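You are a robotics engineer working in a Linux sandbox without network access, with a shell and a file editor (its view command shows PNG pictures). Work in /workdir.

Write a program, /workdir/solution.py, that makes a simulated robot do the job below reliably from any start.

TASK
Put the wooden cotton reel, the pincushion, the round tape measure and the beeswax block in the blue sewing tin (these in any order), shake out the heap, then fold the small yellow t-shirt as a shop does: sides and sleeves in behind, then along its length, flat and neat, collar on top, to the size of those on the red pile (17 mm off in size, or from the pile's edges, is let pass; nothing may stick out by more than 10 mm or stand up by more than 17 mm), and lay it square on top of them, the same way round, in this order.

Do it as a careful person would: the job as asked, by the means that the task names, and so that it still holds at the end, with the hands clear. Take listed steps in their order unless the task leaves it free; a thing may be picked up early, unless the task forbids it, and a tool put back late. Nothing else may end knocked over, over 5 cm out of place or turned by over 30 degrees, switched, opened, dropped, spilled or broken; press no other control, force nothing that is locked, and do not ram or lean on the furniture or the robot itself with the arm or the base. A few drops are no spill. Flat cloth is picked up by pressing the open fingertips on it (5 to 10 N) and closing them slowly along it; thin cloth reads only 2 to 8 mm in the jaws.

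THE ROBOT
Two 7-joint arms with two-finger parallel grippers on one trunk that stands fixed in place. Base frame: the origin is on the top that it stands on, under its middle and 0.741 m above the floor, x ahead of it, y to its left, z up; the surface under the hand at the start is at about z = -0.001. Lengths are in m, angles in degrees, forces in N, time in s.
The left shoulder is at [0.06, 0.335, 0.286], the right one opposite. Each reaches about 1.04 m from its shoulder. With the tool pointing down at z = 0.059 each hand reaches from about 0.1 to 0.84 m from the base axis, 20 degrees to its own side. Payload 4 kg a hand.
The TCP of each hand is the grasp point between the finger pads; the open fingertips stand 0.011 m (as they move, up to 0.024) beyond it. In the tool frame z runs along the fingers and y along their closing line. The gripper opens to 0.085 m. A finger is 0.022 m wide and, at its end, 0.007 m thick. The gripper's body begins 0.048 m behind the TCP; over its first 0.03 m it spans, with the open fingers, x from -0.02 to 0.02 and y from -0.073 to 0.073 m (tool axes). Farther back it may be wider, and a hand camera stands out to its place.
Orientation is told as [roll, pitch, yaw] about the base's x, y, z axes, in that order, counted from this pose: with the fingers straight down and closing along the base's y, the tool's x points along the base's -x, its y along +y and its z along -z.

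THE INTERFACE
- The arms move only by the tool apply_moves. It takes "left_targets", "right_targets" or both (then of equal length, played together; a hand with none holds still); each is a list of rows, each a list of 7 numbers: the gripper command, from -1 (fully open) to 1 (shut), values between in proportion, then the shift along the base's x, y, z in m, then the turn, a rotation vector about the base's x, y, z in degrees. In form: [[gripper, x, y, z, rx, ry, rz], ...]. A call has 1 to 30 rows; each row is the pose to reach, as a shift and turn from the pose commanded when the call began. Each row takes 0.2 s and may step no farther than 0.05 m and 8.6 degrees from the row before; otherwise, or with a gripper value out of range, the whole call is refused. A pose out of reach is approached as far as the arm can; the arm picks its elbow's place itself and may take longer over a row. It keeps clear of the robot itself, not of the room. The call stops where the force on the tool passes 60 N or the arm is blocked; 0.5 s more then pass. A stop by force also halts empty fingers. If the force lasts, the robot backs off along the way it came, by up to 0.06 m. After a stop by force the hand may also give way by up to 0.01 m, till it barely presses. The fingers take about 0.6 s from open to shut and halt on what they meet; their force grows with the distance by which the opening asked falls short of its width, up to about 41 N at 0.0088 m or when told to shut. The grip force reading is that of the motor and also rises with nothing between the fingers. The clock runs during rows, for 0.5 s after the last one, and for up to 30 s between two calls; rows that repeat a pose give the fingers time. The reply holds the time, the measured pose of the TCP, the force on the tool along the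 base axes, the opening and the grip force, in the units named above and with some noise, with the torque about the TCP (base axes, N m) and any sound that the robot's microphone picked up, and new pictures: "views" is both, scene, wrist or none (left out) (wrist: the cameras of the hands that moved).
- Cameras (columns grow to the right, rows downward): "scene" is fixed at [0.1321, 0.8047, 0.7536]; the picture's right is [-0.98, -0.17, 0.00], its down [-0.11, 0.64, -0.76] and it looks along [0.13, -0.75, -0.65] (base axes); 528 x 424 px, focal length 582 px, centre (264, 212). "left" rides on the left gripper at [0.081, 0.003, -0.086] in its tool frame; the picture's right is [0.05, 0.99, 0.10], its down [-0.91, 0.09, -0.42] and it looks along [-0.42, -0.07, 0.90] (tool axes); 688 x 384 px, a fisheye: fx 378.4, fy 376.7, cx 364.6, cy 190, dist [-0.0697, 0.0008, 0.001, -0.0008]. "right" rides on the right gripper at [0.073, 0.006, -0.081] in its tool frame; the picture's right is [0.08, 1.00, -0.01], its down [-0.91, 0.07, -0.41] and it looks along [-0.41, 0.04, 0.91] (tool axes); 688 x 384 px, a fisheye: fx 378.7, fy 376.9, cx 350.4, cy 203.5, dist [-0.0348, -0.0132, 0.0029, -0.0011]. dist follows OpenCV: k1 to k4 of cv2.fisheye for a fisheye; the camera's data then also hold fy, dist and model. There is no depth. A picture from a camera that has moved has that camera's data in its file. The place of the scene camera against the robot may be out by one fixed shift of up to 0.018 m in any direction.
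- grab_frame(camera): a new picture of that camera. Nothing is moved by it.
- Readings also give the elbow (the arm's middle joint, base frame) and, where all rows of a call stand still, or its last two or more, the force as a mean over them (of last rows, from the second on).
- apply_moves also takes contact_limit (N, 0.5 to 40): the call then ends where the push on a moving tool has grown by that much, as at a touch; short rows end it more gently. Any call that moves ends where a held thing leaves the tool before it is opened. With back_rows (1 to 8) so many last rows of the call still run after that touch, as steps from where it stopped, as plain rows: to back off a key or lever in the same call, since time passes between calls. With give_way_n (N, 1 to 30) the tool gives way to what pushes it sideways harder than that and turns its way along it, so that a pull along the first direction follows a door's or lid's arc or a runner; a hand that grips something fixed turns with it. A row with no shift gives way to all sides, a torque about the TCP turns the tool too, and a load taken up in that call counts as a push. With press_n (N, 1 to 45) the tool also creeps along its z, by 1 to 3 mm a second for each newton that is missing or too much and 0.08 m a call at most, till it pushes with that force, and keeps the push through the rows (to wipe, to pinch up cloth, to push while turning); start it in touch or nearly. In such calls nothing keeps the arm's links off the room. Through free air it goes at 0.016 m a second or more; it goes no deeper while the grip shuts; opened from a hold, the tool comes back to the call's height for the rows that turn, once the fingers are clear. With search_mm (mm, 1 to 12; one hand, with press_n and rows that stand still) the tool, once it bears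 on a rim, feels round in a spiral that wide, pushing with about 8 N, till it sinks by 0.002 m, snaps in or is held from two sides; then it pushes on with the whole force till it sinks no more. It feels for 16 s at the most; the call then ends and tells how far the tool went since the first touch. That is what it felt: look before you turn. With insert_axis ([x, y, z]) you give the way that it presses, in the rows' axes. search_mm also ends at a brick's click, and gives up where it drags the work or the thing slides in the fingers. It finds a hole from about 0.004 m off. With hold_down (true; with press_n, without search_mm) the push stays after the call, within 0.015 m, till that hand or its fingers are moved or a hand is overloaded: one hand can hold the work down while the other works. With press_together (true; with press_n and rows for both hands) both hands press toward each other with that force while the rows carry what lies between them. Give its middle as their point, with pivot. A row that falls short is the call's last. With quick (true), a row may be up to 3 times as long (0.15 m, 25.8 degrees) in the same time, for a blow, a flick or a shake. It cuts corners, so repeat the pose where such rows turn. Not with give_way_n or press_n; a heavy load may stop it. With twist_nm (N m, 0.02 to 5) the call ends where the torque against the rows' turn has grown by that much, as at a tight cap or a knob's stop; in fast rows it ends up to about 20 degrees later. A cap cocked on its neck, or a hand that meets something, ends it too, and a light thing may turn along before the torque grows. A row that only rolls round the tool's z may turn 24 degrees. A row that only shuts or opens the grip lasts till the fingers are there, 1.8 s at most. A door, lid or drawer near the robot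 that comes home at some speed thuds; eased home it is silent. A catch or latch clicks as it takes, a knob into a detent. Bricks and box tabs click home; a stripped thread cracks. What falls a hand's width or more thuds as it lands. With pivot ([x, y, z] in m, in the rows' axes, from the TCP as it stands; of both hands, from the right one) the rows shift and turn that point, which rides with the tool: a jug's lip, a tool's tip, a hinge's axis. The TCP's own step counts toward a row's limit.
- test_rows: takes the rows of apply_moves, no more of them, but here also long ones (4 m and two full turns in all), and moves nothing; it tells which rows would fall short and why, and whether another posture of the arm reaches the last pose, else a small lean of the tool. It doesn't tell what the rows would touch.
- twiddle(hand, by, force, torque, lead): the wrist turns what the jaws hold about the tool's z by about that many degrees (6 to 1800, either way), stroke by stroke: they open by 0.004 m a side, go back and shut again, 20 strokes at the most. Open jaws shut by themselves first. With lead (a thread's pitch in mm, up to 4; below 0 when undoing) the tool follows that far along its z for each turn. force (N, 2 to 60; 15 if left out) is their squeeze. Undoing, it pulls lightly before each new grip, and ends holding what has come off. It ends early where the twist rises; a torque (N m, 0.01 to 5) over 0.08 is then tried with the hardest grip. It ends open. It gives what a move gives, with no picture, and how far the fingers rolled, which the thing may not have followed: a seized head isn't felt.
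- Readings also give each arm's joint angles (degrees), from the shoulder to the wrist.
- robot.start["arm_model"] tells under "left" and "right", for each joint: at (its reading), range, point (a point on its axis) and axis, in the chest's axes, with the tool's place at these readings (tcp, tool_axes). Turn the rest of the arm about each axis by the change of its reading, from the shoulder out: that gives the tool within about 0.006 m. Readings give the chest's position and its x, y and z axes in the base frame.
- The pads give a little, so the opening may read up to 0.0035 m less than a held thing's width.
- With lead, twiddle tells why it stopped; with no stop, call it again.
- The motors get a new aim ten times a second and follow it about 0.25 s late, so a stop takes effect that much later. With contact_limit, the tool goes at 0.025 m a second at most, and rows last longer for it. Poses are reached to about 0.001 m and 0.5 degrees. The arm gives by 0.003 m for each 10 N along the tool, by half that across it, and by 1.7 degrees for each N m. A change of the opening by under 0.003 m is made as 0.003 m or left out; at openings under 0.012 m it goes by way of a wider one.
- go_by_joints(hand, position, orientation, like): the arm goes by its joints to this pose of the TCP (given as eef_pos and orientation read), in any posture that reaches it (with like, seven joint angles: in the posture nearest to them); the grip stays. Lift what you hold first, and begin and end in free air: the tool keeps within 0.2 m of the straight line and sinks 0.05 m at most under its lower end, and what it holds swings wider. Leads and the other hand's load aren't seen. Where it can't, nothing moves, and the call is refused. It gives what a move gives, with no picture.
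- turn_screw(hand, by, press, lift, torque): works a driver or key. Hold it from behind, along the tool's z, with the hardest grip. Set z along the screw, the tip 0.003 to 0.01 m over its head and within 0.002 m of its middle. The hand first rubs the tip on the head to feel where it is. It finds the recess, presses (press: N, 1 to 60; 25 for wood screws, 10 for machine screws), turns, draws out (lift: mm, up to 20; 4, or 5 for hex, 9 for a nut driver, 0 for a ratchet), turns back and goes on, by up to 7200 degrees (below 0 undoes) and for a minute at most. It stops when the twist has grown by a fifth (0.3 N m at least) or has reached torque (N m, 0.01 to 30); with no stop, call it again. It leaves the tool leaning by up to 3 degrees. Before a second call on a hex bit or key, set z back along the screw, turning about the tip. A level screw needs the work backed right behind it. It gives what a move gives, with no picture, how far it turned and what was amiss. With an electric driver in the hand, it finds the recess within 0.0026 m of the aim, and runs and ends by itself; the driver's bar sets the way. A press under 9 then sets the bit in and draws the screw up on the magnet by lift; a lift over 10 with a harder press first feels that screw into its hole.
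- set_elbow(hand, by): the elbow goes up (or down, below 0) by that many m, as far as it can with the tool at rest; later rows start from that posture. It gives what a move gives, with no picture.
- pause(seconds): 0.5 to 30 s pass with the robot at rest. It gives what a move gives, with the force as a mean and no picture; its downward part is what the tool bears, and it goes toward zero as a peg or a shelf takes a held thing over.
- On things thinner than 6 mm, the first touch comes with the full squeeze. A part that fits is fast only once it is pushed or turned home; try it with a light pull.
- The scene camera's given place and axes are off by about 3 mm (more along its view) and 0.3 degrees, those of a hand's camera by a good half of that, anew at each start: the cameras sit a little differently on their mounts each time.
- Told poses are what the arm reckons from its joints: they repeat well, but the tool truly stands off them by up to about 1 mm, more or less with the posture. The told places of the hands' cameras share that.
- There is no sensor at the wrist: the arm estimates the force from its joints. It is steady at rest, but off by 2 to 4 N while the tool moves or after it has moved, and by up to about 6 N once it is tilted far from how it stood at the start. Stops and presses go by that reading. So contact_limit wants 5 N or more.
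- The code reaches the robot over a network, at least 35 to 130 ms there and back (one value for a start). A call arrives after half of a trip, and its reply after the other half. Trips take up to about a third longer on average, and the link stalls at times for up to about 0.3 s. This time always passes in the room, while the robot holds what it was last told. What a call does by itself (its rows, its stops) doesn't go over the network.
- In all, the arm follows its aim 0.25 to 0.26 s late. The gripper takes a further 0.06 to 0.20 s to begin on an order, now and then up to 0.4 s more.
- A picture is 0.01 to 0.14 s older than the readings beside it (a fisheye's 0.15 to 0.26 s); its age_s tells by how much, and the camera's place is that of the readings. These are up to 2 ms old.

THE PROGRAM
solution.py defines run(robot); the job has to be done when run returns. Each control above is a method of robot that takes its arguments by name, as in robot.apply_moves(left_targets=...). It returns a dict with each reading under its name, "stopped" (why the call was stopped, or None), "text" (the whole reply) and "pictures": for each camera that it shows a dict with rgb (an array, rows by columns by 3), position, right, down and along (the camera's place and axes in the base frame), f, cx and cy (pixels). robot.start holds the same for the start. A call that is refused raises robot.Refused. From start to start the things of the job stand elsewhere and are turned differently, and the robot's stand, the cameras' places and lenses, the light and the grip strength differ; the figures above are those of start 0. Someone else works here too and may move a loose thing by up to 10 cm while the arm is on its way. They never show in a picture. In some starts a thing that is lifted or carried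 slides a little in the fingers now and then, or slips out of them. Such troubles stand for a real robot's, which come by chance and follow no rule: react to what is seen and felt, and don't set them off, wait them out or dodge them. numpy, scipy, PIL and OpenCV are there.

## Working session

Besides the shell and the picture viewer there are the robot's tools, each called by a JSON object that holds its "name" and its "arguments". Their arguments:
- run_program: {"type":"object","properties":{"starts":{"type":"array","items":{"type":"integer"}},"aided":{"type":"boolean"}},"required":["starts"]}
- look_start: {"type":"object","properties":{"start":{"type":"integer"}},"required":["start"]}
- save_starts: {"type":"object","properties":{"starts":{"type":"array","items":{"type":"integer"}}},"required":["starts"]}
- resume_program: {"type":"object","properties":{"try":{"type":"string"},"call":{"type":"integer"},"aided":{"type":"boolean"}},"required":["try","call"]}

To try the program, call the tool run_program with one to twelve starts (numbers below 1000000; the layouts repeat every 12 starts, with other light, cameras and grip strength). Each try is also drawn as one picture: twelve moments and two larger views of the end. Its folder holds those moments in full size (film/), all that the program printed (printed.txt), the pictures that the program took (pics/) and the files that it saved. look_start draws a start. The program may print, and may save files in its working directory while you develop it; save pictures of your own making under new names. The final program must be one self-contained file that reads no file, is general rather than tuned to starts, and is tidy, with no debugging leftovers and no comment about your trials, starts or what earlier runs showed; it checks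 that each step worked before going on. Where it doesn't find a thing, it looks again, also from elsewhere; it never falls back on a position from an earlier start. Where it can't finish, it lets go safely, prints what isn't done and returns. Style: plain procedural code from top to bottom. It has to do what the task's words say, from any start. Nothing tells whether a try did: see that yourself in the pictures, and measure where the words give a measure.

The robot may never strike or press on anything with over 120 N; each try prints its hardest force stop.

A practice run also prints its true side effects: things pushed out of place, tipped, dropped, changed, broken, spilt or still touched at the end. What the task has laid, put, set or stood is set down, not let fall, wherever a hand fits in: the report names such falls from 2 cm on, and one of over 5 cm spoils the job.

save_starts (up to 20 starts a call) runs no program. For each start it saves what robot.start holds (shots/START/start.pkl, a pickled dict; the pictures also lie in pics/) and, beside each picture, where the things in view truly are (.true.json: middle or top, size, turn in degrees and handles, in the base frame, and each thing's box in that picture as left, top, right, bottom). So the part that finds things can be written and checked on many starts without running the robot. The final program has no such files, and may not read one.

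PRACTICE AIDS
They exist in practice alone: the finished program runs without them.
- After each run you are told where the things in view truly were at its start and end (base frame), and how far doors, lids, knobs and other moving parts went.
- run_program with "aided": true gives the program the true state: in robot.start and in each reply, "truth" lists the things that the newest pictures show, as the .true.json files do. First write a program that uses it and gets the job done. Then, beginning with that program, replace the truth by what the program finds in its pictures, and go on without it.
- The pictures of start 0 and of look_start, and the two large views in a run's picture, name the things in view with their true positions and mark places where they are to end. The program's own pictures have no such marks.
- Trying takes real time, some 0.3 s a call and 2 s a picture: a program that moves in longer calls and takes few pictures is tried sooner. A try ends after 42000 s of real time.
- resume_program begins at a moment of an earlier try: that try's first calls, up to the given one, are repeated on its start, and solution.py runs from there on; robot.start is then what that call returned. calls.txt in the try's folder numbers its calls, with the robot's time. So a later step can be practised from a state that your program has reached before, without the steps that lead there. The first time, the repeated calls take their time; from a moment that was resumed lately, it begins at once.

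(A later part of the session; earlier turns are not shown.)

{"name": "run_program", "arguments": {"starts": [2004,2005,2006,2007,2008,2009,2010,2011,2012,2013,2014,2015], "aided": false}}

```text
start 2004: the program ran to its end; ended at 1047 s after 409 calls; force stops 0; side effects: none; picture: runs/064_start2004/film.png
truly, at the start (base frame, m): wooden cotton reel middle [0.423, 0.25, 0.031], turned 168.0 degrees; blue sewing tin inside top [0.415, 0.13, 0.014], turned 97.0 degrees; pincushion middle [0.454, 0.296, 0.03], turned 8.0 degrees; round tape measure middle [0.363, 0.304, 0.019], turned -3.0 degrees; beeswax block middle [0.333, 0.249, 0.02], turned 60.0 degrees; small yellow t-shirt middle [0.125, 0.166, 0.031], its own corners (two of the hem, then the upper outer ends) [[0.135, 0.086, 0.001], [0.121, 0.158, 0.001], [0.223, 0.223, 0.0], [0.051, 0.104, 0.0]], the middle of its top edge [0.142, 0.253, 0.004], 21% lying open; blue sewing tin middle [0.415, 0.13, 0.028], turned 97.0 degrees; mending board middle [0.407, 0.199, 0.005], turned -83.0 degrees; dark willow basket middle [0.402, -0.233, 0.037], turned 14.0 degrees; blue shorts middle [0.279, 0.853, 0.051], its own corners (two of the hem, then the upper outer ends) [[0.284, 0.915, 0.02], [0.205, 0.836, 0.02], [0.178, 0.845, 0.045], [0.262, 0.952, 0.024]], the middle of its top edge [0.204, 0.811, 0.064], 19% lying open; wicker basket middle [0.272, 0.846, 0.037], turned 35.0 degrees
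truly, at the end (base frame, m): wooden cotton reel middle [0.439, 0.165, 0.035], turned 104.0 degrees; blue sewing tin inside top [0.409, 0.126, 0.014], turned 97.0 degrees; pincushion middle [0.379, 0.155, 0.034], turned 9.0 degrees; round tape measure middle [0.381, 0.093, 0.023], turned -3.0 degrees; beeswax block middle [0.452, 0.097, 0.024], turned 97.0 degrees; small yellow t-shirt middle [0.066, 0.523, 0.053], its own corners (two of the hem, then the upper outer ends) [[0.187, 0.531, 0.061], [0.167, 0.475, 0.051], [0.064, 0.472, 0.054], [0.036, 0.536, 0.055]], the middle of its top edge [0.16, 0.52, 0.046], 26% lying open; mending board middle [0.407, 0.199, 0.005], turned -83.0 degrees; blue sewing tin middle [0.409, 0.126, 0.028], turned 97.0 degrees
Trouble with folding the shirt onto the pile: the cloth left a hand
The folded shirt measures 228 by 181 mm, stands up by 16 mm and lies within 8 mm of the edges of the pile.
Done.

start 2005: the program ran to its end; ended at 1204 s after 455 calls; force stops 0; side effects: none; picture: runs/064_start2005/film.png
truly, at the start (base frame, m): wooden cotton reel middle [0.469, 0.173, 0.025], turned -149.0 degrees; blue sewing tin inside top [0.49, 0.042, 0.008], turned 107.0 degrees; pincushion middle [0.472, 0.23, 0.024], turned 50.0 degrees; round tape measure middle [0.393, 0.204, 0.013], turned -54.0 degrees; beeswax block middle [0.424, 0.135, 0.014], turned 85.0 degrees; small yellow t-shirt middle [0.168, 0.163, 0.025], its own corners (two of the hem, then the upper outer ends) [[0.149, 0.084, -0.006], [0.162, 0.157, -0.006], [0.28, 0.183, -0.006], [0.078, 0.129, -0.006]], the middle of its top edge [0.213, 0.239, -0.001], 21% lying open; blue sewing tin middle [0.49, 0.042, 0.022], turned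 107.0 degrees; mending board middle [0.469, 0.109, -0.001], turned -73.0 degrees; dark willow basket middle [0.391, -0.208, 0.031], turned 12.0 degrees
truly, at the end (base frame, m): wooden cotton reel middle [0.521, 0.084, 0.029], turned -117.0 degrees; blue sewing tin inside top [0.496, 0.042, 0.008], turned 108.0 degrees; pincushion middle [0.46, 0.065, 0.028], turned 51.0 degrees; round tape measure middle [0.478, 0.0, 0.017], turned -53.0 degrees; beeswax block middle [0.541, 0.018, 0.018], turned 107.0 degrees; small yellow t-shirt middle [0.127, 0.534, 0.044], its own corners (two of the hem, then the upper outer ends) [[0.178, 0.554, 0.048], [0.191, 0.499, 0.044], [0.181, 0.515, 0.041], [0.166, 0.472, 0.048]], the middle of its top edge [0.239, 0.519, 0.012], 27% lying open; blue sewing tin middle [0.496, 0.042, 0.022], turned 108.0 degrees; mending board middle [0.469, 0.109, -0.001], turned -73.0 degrees; folded red t-shirt middle [0.083, 0.534, 0.024], turned -92.0 degrees; dark willow basket middle [0.391, -0.208, 0.031], turned 12.0 degrees
The folded shirt measures 228 by 184 mm, stands up by 10 mm and lies within 10 mm of the edges of the pile.
Done.

start 2006: the program ran to its end; ended at 836 s after 308 calls; force stops 0; side effects: none; picture: runs/064_start2006/film.png
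truly, at the start (base frame, m): wooden cotton reel middle [0.481, 0.24, 0.029], turned 55.0 degrees; blue sewing tin inside top [0.45, 0.138, 0.012], turned -84.0 degrees; pincushion middle [0.45, 0.32, 0.028], turned -138.0 degrees; round tape measure middle [0.371, 0.301, 0.017], turned 22.0 degrees; beeswax block middle [0.368, 0.236, 0.018], turned 25.0 degrees; small yellow t-shirt middle [0.153, 0.093, 0.029], its own corners (two of the hem, then the upper outer ends) [[0.177, 0.015, -0.001], [0.151, 0.084, -0.001], [0.242, 0.165, -0.002], [0.091, 0.02, -0.002]], the middle of its top edge [0.155, 0.182, 0.003], 21% lying open; blue sewing tin middle [0.45, 0.138, 0.026], turned -84.0 degrees; mending board middle [0.439, 0.198, 0.003], turned -78.0 degrees; dark willow basket middle [0.403, -0.25, 0.035], turned -20.0 degrees; folded red t-shirt middle [0.128, 0.543, 0.028], turned -96.0 degrees; folded red t-shirt middle [0.129, 0.531, 0.007], turned -98.0 degrees; blue shorts middle [0.331, 0.847, 0.049], its own corners (two of the hem, then the upper outer ends) [[0.353, 0.905, 0.018], [0.255, 0.852, 0.019], [0.232, 0.868, 0.043], [0.342, 0.947, 0.022]], the middle of its top edge [0.247, 0.827, 0.063], 20% lying open
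truly, at the end (base frame, m): wooden cotton reel middle [0.482, 0.169, 0.033], turned 55.0 degrees; blue sewing tin inside top [0.447, 0.133, 0.012], turned -83.0 degrees; pincushion middle [0.412, 0.157, 0.032], turned -138.0 degrees; round tape measure middle [0.417, 0.101, 0.021], turned 23.0 degrees; beeswax block middle [0.483, 0.112, 0.022], turned 8.0 degrees; small yellow t-shirt middle [0.132, 0.533, 0.05], its own corners (two of the hem, then the upper outer ends) [[0.229, 0.542, 0.05], [0.2, 0.514, 0.048], [0.179, 0.549, 0.049], [0.155, 0.463, 0.053]], the middle of its top edge [0.241, 0.536, 0.045], 26% lying open; blue sewing tin middle [0.447, 0.133, 0.026], turned -83.0 degrees; mending board middle [0.439, 0.198, 0.003], turned -78.0 degrees
The folded shirt measures 224 by 180 mm, stands up by 12 mm and lies within 10 mm of the edges of the pile.
Done.

start 2007: the program ran to its end; ended at 1048 s after 360 calls; force stops 0; side effects: none; picture: runs/064_start2007/film.png
truly, at the start (base frame, m): wooden cotton reel middle [0.513, 0.202, 0.022], turned 99.0 degrees; blue sewing tin inside top [0.463, 0.102, 0.005], turned 91.0 degrees; pincushion middle [0.515, 0.264, 0.021], turned -179.0 degrees; round tape measure middle [0.406, 0.274, 0.01], turned 10.0 degrees; beeswax block middle [0.405, 0.216, 0.011], turned -171.0 degrees; small yellow t-shirt middle [0.213, 0.087, 0.022], its own corners (two of the hem, then the upper outer ends) [[0.209, 0.006, -0.008], [0.208, 0.08, -0.008], [0.321, 0.125, -0.009], [0.13, 0.04, -0.009]], the middle of its top edge [0.246, 0.17, -0.004], 21% lying open; blue sewing tin middle [0.463, 0.102, 0.019], turned 91.0 degrees; mending board middle [0.451, 0.16, -0.004], turned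 -90.0 degrees; dark willow basket middle [0.346, -0.235, 0.028], turned 30.0 degrees; folded red t-shirt middle [0.205, 0.502, 0.022], turned -85.0 degrees; folded red t-shirt middle [0.209, 0.503, 0.0], turned -86.0 degrees
truly, at the end (base frame, m): wooden cotton reel middle [0.494, 0.133, 0.026], turned 101.0 degrees; blue sewing tin inside top [0.459, 0.104, 0.005], turned 91.0 degrees; pincushion middle [0.425, 0.135, 0.025], turned -179.0 degrees; round tape measure middle [0.426, 0.069, 0.014], turned 10.0 degrees; beeswax block middle [0.494, 0.074, 0.015], turned -179.0 degrees; small yellow t-shirt middle [0.201, 0.503, 0.043], its own corners (two of the hem, then the upper outer ends) [[0.288, 0.52, 0.043], [0.283, 0.492, 0.04], [0.224, 0.569, 0.044], [0.235, 0.449, 0.046]], the middle of its top edge [0.307, 0.5, 0.034], 26% lying open; blue sewing tin middle [0.459, 0.104, 0.019], turned 91.0 degrees; mending board middle [0.451, 0.16, -0.004], turned -90.0 degrees; dark willow basket middle [0.346, -0.235, 0.028], turned 30.0 degrees; folded red t-shirt middle [0.201, 0.505, 0.022], turned -86.0 degrees; folded red t-shirt middle [0.221, 0.51, 0.0], turned -86.0 degrees
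The folded shirt measures 232 by 181 mm, stands up by 10 mm and lies within 6 mm of the edges of the pile.
Done.

start 2008: the program ran to its end; ended at 1131 s after 438 calls; force stops 0; side effects: none; picture: runs/064_start2008/film.png
truly, at the start (base frame, m): wooden cotton reel middle [0.48, -0.374, 0.03], turned -80.0 degrees; blue sewing tin inside top [0.448, -0.483, 0.013], turned 88.0 degrees; pincushion middle [0.503, -0.293, 0.029], turned -141.0 degrees; round tape measure middle [0.422, -0.298, 0.018], turned -178.0 degrees; beeswax block middle [0.394, -0.371, 0.019], turned -83.0 degrees; small yellow t-shirt middle [0.158, -0.46, 0.029], its own corners (two of the hem, then the upper outer ends) [[0.159, -0.541, -0.001], [0.154, -0.467, -0.001], [0.263, -0.415, -0.001], [0.078, -0.513, -0.001]], the middle of its top edge [0.184, -0.375, 0.003], 21% lying open; blue sewing tin middle [0.448, -0.483, 0.026], turned 88.0 degrees; mending board middle [0.45, -0.413, 0.003], turned -92.0 degrees; dark willow basket middle [0.284, -0.821, 0.035], turned 0.0 degrees; blue shorts middle [0.388, 0.218, 0.05], its own corners (two of the hem, then the upper outer ends) [[0.399, 0.28, 0.019], [0.312, 0.209, 0.019], [0.286, 0.221, 0.043], [0.38, 0.319, 0.022]], the middle of its top edge [0.309, 0.184, 0.063], 19% lying open; folded red t-shirt middle [0.201, -0.106, 0.029], turned -79.0 degrees; folded red t-shirt middle [0.205, -0.105, 0.008], turned -80.0 degrees; wicker basket middle [0.38, 0.212, 0.035], turned 29.0 degrees
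truly, at the end (base frame, m): wooden cotton reel middle [0.405, -0.512, 0.034], turned -79.0 degrees; blue sewing tin inside top [0.447, -0.483, 0.013], turned 88.0 degrees; pincushion middle [0.48, -0.51, 0.033], turned -139.0 degrees; round tape measure middle [0.48, -0.449, 0.022], turned -178.0 degrees; beeswax block middle [0.41, -0.45, 0.023], turned -92.0 degrees; small yellow t-shirt middle [0.191, -0.096, 0.052], its own corners (two of the hem, then the upper outer ends) [[0.299, -0.064, 0.053], [0.286, -0.142, 0.056], [0.183, -0.056, 0.048], [0.21, -0.146, 0.058]], the middle of its top edge [0.289, -0.068, 0.052], 26% lying open; folded red t-shirt middle [0.205, -0.096, 0.029], turned -80.0 degrees; blue sewing tin middle [0.447, -0.483, 0.026], turned 88.0 degrees; folded red t-shirt middle [0.21, -0.091, 0.008], turned -81.0 degrees; mending board middle [0.45, -0.413, 0.003], turned -92.0 degrees
Trouble with folding the shirt onto the pile: a side is not folded in straight
The folded shirt measures 228 by 178 mm, stands up by 12 mm and lies within 8 mm of the edges of the pile.
Done.

start 2009: the program ran to its end; ended at 814 s after 300 calls; force stops 0; side effects: none; picture: runs/064_start2009/film.png
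truly, at the start (base frame, m): wooden cotton reel middle [0.493, 0.154, 0.031], turned 51.0 degrees; blue sewing tin inside top [0.452, 0.039, 0.014], turned 84.0 degrees; pincushion middle [0.533, 0.203, 0.03], turned 24.0 degrees; round tape measure middle [0.419, 0.219, 0.019], turned 4.0 degrees; beeswax block middle [0.435, 0.147, 0.02], turned -155.0 degrees; small yellow t-shirt middle [0.152, 0.1, 0.031], its own corners (two of the hem, then the upper outer ends) [[0.172, 0.021, 0.0], [0.15, 0.092, 0.0], [0.243, 0.169, 0.0], [0.087, 0.03, 0.0]], the middle of its top edge [0.158, 0.189, 0.005], 21% lying open; blue sewing tin middle [0.452, 0.039, 0.027], turned 84.0 degrees; mending board middle [0.459, 0.108, 0.004], turned -96.0 degrees; folded red t-shirt middle [0.179, 0.505, 0.03], turned -104.0 degrees; folded red t-shirt middle [0.179, 0.497, 0.009], turned -105.0 degrees; blue shorts middle [0.355, 0.761, 0.051], its own corners (two of the hem, then the upper outer ends) [[0.418, 0.761, 0.02], [0.332, 0.833, 0.02], [0.339, 0.861, 0.044], [0.453, 0.787, 0.024]], the middle of its top edge [0.307, 0.832, 0.064], 20% lying open; dark willow basket middle [0.339, -0.324, 0.036], turned -1.0 degrees
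truly, at the end (base frame, m): wooden cotton reel middle [0.411, 0.025, 0.035], turned 98.0 degrees; blue sewing tin inside top [0.45, 0.046, 0.014], turned 84.0 degrees; pincushion middle [0.479, 0.018, 0.034], turned 24.0 degrees; round tape measure middle [0.423, 0.086, 0.023], turned 4.0 degrees; beeswax block middle [0.493, 0.08, 0.024], turned 174.0 degrees; small yellow t-shirt middle [0.15, 0.512, 0.052], its own corners (two of the hem, then the upper outer ends) [[0.234, 0.505, 0.05], [0.21, 0.495, 0.047], [0.205, 0.544, 0.05], [0.158, 0.446, 0.056]], the middle of its top edge [0.263, 0.496, 0.042], 27% lying open; blue sewing tin middle [0.45, 0.046, 0.027], turned 84.0 degrees; mending board middle [0.459, 0.108, 0.004], turned -96.0 degrees; dark willow basket middle [0.339, -0.324, 0.036], turned -1.0 degrees
The folded shirt measures 232 by 184 mm, stands up by 11 mm and lies within 8 mm of the edges of the pile.
Done.

start 2010: the program ran to its end; ended at 1156 s after 412 calls; force stops 0; side effects: none; picture: runs/064_start2010/film.png
truly, at the start (base frame, m): wooden cotton reel middle [0.471, 0.147, 0.031], turned 156.0 degrees; blue sewing tin inside top [0.478, 0.024, 0.014], turned 124.0 degrees; pincushion middle [0.439, 0.198, 0.03], turned 138.0 degrees; round tape measure middle [0.38, 0.166, 0.019], turned 160.0 degrees; beeswax block middle [0.386, 0.081, 0.02], turned -141.0 degrees; small yellow t-shirt middle [0.184, 0.113, 0.03], its own corners (two of the hem, then the upper outer ends) [[0.181, 0.032, 0.0], [0.18, 0.105, 0.0], [0.292, 0.151, 0.0], [0.102, 0.064, 0.0]], the middle of its top edge [0.217, 0.196, 0.004], 21% lying open; blue sewing tin middle [0.478, 0.024, 0.027], turned 124.0 degrees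; mending board middle [0.452, 0.078, 0.004], turned -67.0 degrees; dark willow basket middle [0.297, -0.299, 0.036], turned -14.0 degrees; blue shorts middle [0.444, 0.724, 0.051], its own corners (two of the hem, then the upper outer ends) [[0.507, 0.717, 0.02], [0.43, 0.798, 0.02], [0.44, 0.825, 0.044], [0.544, 0.738, 0.023]], the middle of its top edge [0.405, 0.8, 0.064], 20% lying open; folded red t-shirt middle [0.171, 0.513, 0.03], turned -82.0 degrees
truly, at the end (base frame, m): wooden cotton reel middle [0.487, 0.08, 0.035], turned 156.0 degrees; blue sewing tin inside top [0.477, 0.029, 0.014], turned 124.0 degrees; pincushion middle [0.432, 0.038, 0.034], turned 92.0 degrees; round tape measure middle [0.468, -0.015, 0.023], turned 159.0 degrees; beeswax block middle [0.522, 0.027, 0.024], turned -147.0 degrees; small yellow t-shirt middle [0.164, 0.522, 0.051], its own corners (two of the hem, then the upper outer ends) [[0.264, 0.568, 0.051], [0.268, 0.521, 0.051], [0.149, 0.487, 0.051], [0.183, 0.484, 0.058]], the middle of its top edge [0.263, 0.514, 0.06], 26% lying open; blue sewing tin middle [0.477, 0.029, 0.027], turned 124.0 degrees; mending board middle [0.453, 0.078, 0.004], turned -68.0 degrees; folded red t-shirt middle [0.17, 0.525, 0.03], turned -82.0 degrees; folded red t-shirt middle [0.177, 0.527, 0.009], turned -84.0 degrees; blue shorts middle [0.444, 0.724, 0.051], its own corners (two of the hem, then the upper outer ends) [[0.507, 0.717, 0.02], [0.43, 0.798, 0.02], [0.44, 0.825, 0.044], [0.544, 0.738, 0.023]], the middle of its top edge [0.405, 0.8, 0.064], 20% lying open; wicker basket middle [0.437, 0.73, 0.036], turned -57.0 degrees
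The folded shirt measures 221 by 193 mm, stands up by 12 mm and lies within 5 mm of the edges of the pile.
Done.

start 2011: the program ran to its end; ended at 1614 s after 576 calls; force stops 0; side effects: none; picture: runs/064_start2011/film.png
truly, at the start (base frame, m): wooden cotton reel middle [0.332, 0.143, 0.024], turned 35.0 degrees; blue sewing tin inside top [0.395, 0.043, 0.007], turned 142.0 degrees; pincushion middle [0.247, 0.173, 0.023], turned 81.0 degrees; round tape measure middle [0.21, 0.102, 0.012], turned 67.0 degrees; beeswax block middle [0.285, 0.079, 0.013], turned -70.0 degrees; small yellow t-shirt middle [0.171, -0.161, 0.024], its own corners (two of the hem, then the upper outer ends) [[0.237, -0.208, -0.006], [0.174, -0.169, -0.006], [0.196, -0.05, -0.007], [0.167, -0.257, -0.007]], the middle of its top edge [0.117, -0.091, -0.002], 21% lying open; blue sewing tin middle [0.395, 0.043, 0.021], turned 142.0 degrees; dark willow basket middle [0.517, -0.305, 0.03], turned 36.0 degrees; mending board middle [0.33, 0.077, -0.002], turned -33.0 degrees
truly, at the end (base frame, m): wooden cotton reel middle [0.391, 0.091, 0.028], turned 36.0 degrees; blue sewing tin inside top [0.392, 0.043, 0.007], turned 142.0 degrees; pincushion middle [0.349, 0.038, 0.027], turned 127.0 degrees; round tape measure middle [0.398, 0.0, 0.016], turned 66.0 degrees; beeswax block middle [0.44, 0.053, 0.017], turned -38.0 degrees; small yellow t-shirt middle [-0.113, 0.128, 0.045], its own corners (two of the hem, then the upper outer ends) [[-0.072, 0.236, 0.039], [-0.05, 0.171, 0.043], [-0.042, 0.07, 0.03], [-0.062, 0.091, 0.051]], the middle of its top edge [-0.041, 0.215, 0.036], 27% lying open; folded red t-shirt middle [-0.11, 0.144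, 0.023], turned -41.0 degrees; blue sewing tin middle [0.392, 0.043, 0.021], turned 142.0 degrees; mending board middle [0.332, 0.079, -0.002], turned -33.0 degrees; folded red t-shirt middle [-0.107, 0.152, 0.002], turned -42.0 degrees; blue shorts middle [-0.23, 0.429, 0.044], its own corners (two of the hem, then the upper outer ends) [[-0.21, 0.488, 0.013], [-0.305, 0.43, 0.014], [-0.33, 0.446, 0.038], [-0.223, 0.53, 0.017]], the middle of its top edge [-0.313, 0.406, 0.058], 19% lying open
The folded shirt measures 232 by 197 mm, stands up by 14 mm and lies within 12 mm of the edges of the pile.
Done.

start 2012: the program ran to its end; ended at 983 s after 355 calls; force stops 0; side effects: none; picture: runs/064_start2012/film.png
truly, at the start (base frame, m): wooden cotton reel middle [0.518, -0.006, 0.023], turned -38.0 degrees; blue sewing tin inside top [0.421, -0.092, 0.006], turned 76.0 degrees; pincushion middle [0.519, 0.073, 0.022], turned 48.0 degrees; round tape measure middle [0.454, 0.085, 0.011], turned 134.0 degrees; beeswax block middle [0.406, 0.021, 0.012], turned -32.0 degrees; small yellow t-shirt middle [0.178, -0.023, 0.023], its own corners (two of the hem, then the upper outer ends) [[0.179, -0.104, -0.007], [0.174, -0.031, -0.007], [0.283, 0.022, -0.008], [0.098, -0.076, -0.008]], the middle of its top edge [0.205, 0.061, -0.003], 21% lying open; blue sewing tin middle [0.421, -0.092, 0.02], turned 76.0 degrees; mending board middle [0.451, -0.027, -0.003], turned -110.0 degrees; folded red t-shirt middle [0.273, 0.348, 0.022], turned -115.0 degrees; folded red t-shirt middle [0.271, 0.339, 0.001], turned -117.0 degrees; dark willow basket middle [0.268, -0.4, 0.029], turned -14.0 degrees
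truly, at the end (base frame, m): wooden cotton reel middle [0.38, -0.116, 0.027], turned -55.0 degrees; blue sewing tin inside top [0.422, -0.09, 0.006], turned 76.0 degrees; pincushion middle [0.448, -0.127, 0.026], turned 93.0 degrees; round tape measure middle [0.461, -0.069, 0.015], turned 153.0 degrees; beeswax block middle [0.394, -0.054, 0.016], turned -15.0 degrees; small yellow t-shirt middle [0.256, 0.353, 0.043], its own corners (two of the hem, then the upper outer ends) [[0.348, 0.335, 0.043], [0.309, 0.294, 0.042], [0.293, 0.352, 0.042], [0.25, 0.291, 0.049]], the middle of its top edge [0.364, 0.312, 0.034], 28% lying open; mending board middle [0.451, -0.027, -0.003], turned -110.0 degrees; blue sewing tin middle [0.422, -0.09, 0.02], turned 76.0 degrees; folded red t-shirt middle [0.273, 0.349, 0.022], turned -115.0 degrees; folded red t-shirt middle [0.271, 0.339, 0.001], turned -117.0 degrees
The folded shirt measures 231 by 190 mm, stands up by 11 mm and lies within 12 mm of the edges of the pile.
Done.

start 2013: the program ran to its end; ended at 856 s after 318 calls; force stops 0; side effects: none; picture: runs/064_start2013/film.png
truly, at the start (base frame, m): wooden cotton reel middle [0.418, 0.3, 0.029], turned 77.0 degrees; blue sewing tin inside top [0.415, 0.177, 0.012], turned 111.0 degrees; pincushion middle [0.396, 0.352, 0.028], turned 87.0 degrees; round tape measure middle [0.289, 0.313, 0.017], turned -104.0 degrees; beeswax block middle [0.313, 0.256, 0.018], turned -174.0 degrees; small yellow t-shirt middle [0.102, 0.154, 0.028], its own corners (two of the hem, then the upper outer ends) [[0.108, 0.073, -0.002], [0.098, 0.146, -0.002], [0.204, 0.205, -0.002], [0.026, 0.096, -0.002]], the middle of its top edge [0.124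, 0.24, 0.002], 21% lying open; blue sewing tin middle [0.415, 0.177, 0.025], turned 111.0 degrees; mending board middle [0.386, 0.233, 0.002], turned -65.0 degrees; dark willow basket middle [0.348, -0.216, 0.034], turned -11.0 degrees
truly, at the end (base frame, m): wooden cotton reel middle [0.442, 0.219, 0.033], turned 76.0 degrees; blue sewing tin inside top [0.42, 0.176, 0.012], turned 111.0 degrees; pincushion middle [0.379, 0.189, 0.032], turned 89.0 degrees; round tape measure middle [0.398, 0.137, 0.021], turned -89.0 degrees; beeswax block middle [0.466, 0.159, 0.022], turned -160.0 degrees; small yellow t-shirt middle [-0.014, 0.503, 0.049], its own corners (two of the hem, then the upper outer ends) [[0.087, 0.55, 0.049], [0.088, 0.516, 0.047], [-0.003, 0.487, 0.047], [0.016, 0.448, 0.052]], the middle of its top edge [0.088, 0.521, 0.049], 25% lying open; dark willow basket middle [0.348, -0.216, 0.034], turned -11.0 degrees; blue sewing tin middle [0.42, 0.176, 0.025], turned 111.0 degrees; mending board middle [0.386, 0.233, 0.002], turned -65.0 degrees
The folded shirt measures 222 by 174 mm, stands up by 11 mm and lies within 8 mm of the edges of the pile.
Done.

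start 2014: the program ran to its end; ended at 855 s after 305 calls; force stops 0; side effects: none; picture: runs/064_start2014/film.png
truly, at the start (base frame, m): wooden cotton reel middle [0.477, 0.137, 0.026], turned 13.0 degrees; blue sewing tin inside top [0.41, 0.017, 0.009], turned 88.0 degrees; pincushion middle [0.461, 0.19, 0.025], turned -15.0 degrees; round tape measure middle [0.365, 0.191, 0.014], turned -57.0 degrees; beeswax block middle [0.37, 0.135, 0.015], turned -159.0 degrees; small yellow t-shirt middle [0.171, 0.076, 0.026], its own corners (two of the hem, then the upper outer ends) [[0.16, -0.005, -0.004], [0.165, 0.069, -0.005], [0.281, 0.105, -0.005], [0.084, 0.035, -0.005]], the middle of its top edge [0.21, 0.155, 0.0], 21% lying open; blue sewing tin middle [0.41, 0.017, 0.023], turned 88.0 degrees; mending board middle [0.413, 0.087, 0.0], turned -92.0 degrees; dark willow basket middle [0.314, -0.279, 0.032], turned -8.0 degrees; folded red t-shirt middle [0.191, 0.504, 0.025], turned -100.0 degrees
truly, at the end (base frame, m): wooden cotton reel middle [0.369, -0.007, 0.03], turned 14.0 degrees; blue sewing tin inside top [0.41, 0.021, 0.009], turned 89.0 degrees; pincushion middle [0.441, -0.01, 0.029], turned -17.0 degrees; round tape measure middle [0.441, 0.055, 0.018], turned -56.0 degrees; beeswax block middle [0.374, 0.057, 0.019], turned 178.0 degrees; small yellow t-shirt middle [0.172, 0.509, 0.047], its own corners (two of the hem, then the upper outer ends) [[0.276, 0.511, 0.046], [0.269, 0.482, 0.044], [0.149, 0.477, 0.048], [0.177, 0.452, 0.052]], the middle of its top edge [0.277, 0.504, 0.048], 25% lying open; blue sewing tin middle [0.41, 0.021, 0.023], turned 89.0 degrees; mending board middle [0.413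, 0.087, 0.0], turned -92.0 degrees; dark willow basket middle [0.314, -0.279, 0.032], turned -8.0 degrees
The folded shirt measures 226 by 181 mm, stands up by 12 mm and lies within 6 mm of the edges of the pile.
Done.

start 2015: the program ran to its end; ended at 21 s after 11 calls; force stops 1, the hardest at 60 N; side effects: none; picture: runs/064_start2015/film.png
truly, at the start (base frame, m): wooden cotton reel middle [0.36, 0.068, 0.03], turned -79.0 degrees; blue sewing tin inside top [0.39, -0.043, 0.013], turned -46.0 degrees; pincushion middle [0.321, 0.126, 0.029], turned -8.0 degrees; round tape measure middle [0.247, 0.062, 0.018], turned 72.0 degrees; beeswax block middle [0.304, 0.023, 0.019], turned 53.0 degrees; small yellow t-shirt middle [0.094, -0.114, 0.029], its own corners (two of the hem, then the upper outer ends) [[0.133, -0.186, -0.001], [0.094, -0.123, -0.001], [0.167, -0.026, -0.001], [0.048, -0.198, -0.001]], the middle of its top edge [0.079, -0.027, 0.003], 21% lying open; blue sewing tin middle [0.39, -0.043, 0.026], turned -46.0 degrees; mending board middle [0.352, 0.013, 0.003], turned -48.0 degrees; dark willow basket middle [0.471, -0.372, 0.035], turned 4.0 degrees
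truly, at the end (base frame, m): wooden cotton reel middle [0.36, 0.068, 0.03], turned -79.0 degrees; blue sewing tin inside top [0.39, -0.043, 0.013], turned -46.0 degrees; pincushion middle [0.321, 0.126, 0.029], turned -8.0 degrees; round tape measure middle [0.247, 0.062, 0.018], turned 72.0 degrees; beeswax block middle [0.304, 0.023, 0.019], turned 53.0 degrees; small yellow t-shirt middle [0.094, -0.114, 0.029], its own corners (two of the hem, then the upper outer ends) [[0.133, -0.186, -0.001], [0.094, -0.123, -0.001], [0.167, -0.026, -0.001], [0.048, -0.198, -0.001]], the middle of its top edge [0.079, -0.027, 0.003], 21% lying open; mending board middle [0.352, 0.013, 0.003], turned -48.0 degrees; blue sewing tin middle [0.39, -0.043, 0.026], turned -46.0 degrees
Trouble with finding the things: the left arm was stopped on its way
Trouble with finding the things: the left arm was stopped on its way
Trouble with finding the things: the right arm was stopped on its way
Not done: finding the things; filling the tin; making room to fold; folding the shirt onto the pile
```

```bash
cd /workdir; ls; ls dev; ls runs | tail -20; wc -l dev/[a-g]_*.py; cat dev/f.sh
```

```text
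dev
dev_bak1
dev_bak2
keep
pics
runs
shots
show_truth.py
solution.py
start0
a_motion.py
ac.py
at.py
ax.py
b.sh
b_vision.py
c_room.py
chk.py
collect.py
cr.py
crop.py
d_things.py
e.py
e_cloth.py
e_dry.py
e_lamp.py
e_main.py
ed.py
embed.py
f.sh
f_pile.py
fake.py
fe.py
fitik.py
g.sh
g_job.py
gaps.py
geo.py
keys.pkl
kin.py
l.sh
lay.py
layouts.pkl
lib0.py
ln.py
maps.py
maps0.py
maps1.py
meas.py
mk.py
mosaic.py
ms.py
o.sh
off.py
old
out.py
pk.py
plot.py
pre.py
pu.py
r.sh
raw.py
rel.py
res.py
sc.py
seen.pkl
sf.py
sheet.py
sl.py
st.py
states.pkl
strip.py
sum.sh
t.sh
tab.py
tg.py
tl.py
top.py
tr.py
un.py
unused.py
v.py
y_params.py
z_dev.py
z_exp.py
057_start1018
057_start1019
058_start1016
059_start1010
060_start1010
061_start1016
062_start1010
063_start1016
064_start2004
064_start2005
064_start2006
064_start2007
064_start2008
064_start2009
064_start2010
064_start2011
064_start2012
064_start2013
064_start2014
064_start2015
   536 dev/a_motion.py
   245 dev/b_vision.py
   143 dev/c_room.py
   140 dev/d_things.py
   321 dev/e_cloth.py
    26 dev/e_dry.py
    13 dev/e_lamp.py
    17 dev/e_main.py
   374 dev/f_pile.py
   211 dev/g_job.py
  2026 total
#!/bin/bash
cd /workdir; cat dev/{a_motion,b_vision,c_room,d_things,e_cloth,f_pile,g_job}.py > solution.py; python3 -c "import ast;ast.parse(open('solution.py').read())"; wc -l solution.py
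```

```bash
cd /workdir; cat runs/064_start2015/printed.txt; cat runs/064_start2015/calls.txt; ls runs/064_start2015 runs/064_start2015/*/
```

```text
Trouble with finding the things: the left arm was stopped on its way
Trouble with finding the things: the left arm was stopped on its way
Trouble with finding the things: the right arm was stopped on its way
Not done: finding the things; filling the tin; making room to fold; folding the shirt onto the pile
1 3.9 s go_by_joints
2 4.0 s grab_frame
3 9.5 s go_by_joints
4 9.6 s grab_frame
5 11.7 s go_by_joints
6 11.9 s grab_frame
7 15.7 s go_by_joints
8 15.8 s grab_frame
9 17.2 s go_by_joints
10 17.4 s grab_frame
11 20.7 s go_by_joints
runs/064_start2015:
calls.txt
film
film.png
pics
printed.txt
solution.py

runs/064_start2015/film/:
00_0s.png
01_0s.png
02_10s.png
03_10s.png
04_10s.png
05_10s.png
06_16s.png
07_16s.png
08_16s.png
09_16s.png
10_21s.png
11_21s.png

runs/064_start2015/pics/:
000_left.json
000_left.png
000_right.json
000_right.png
000_scene.json
000_scene.png
002_right.json
002_right.png
005_right.json
005_right.png
007_right.json
007_right.png
010_right.json
010_right.png
012_right.json
012_right.png
```

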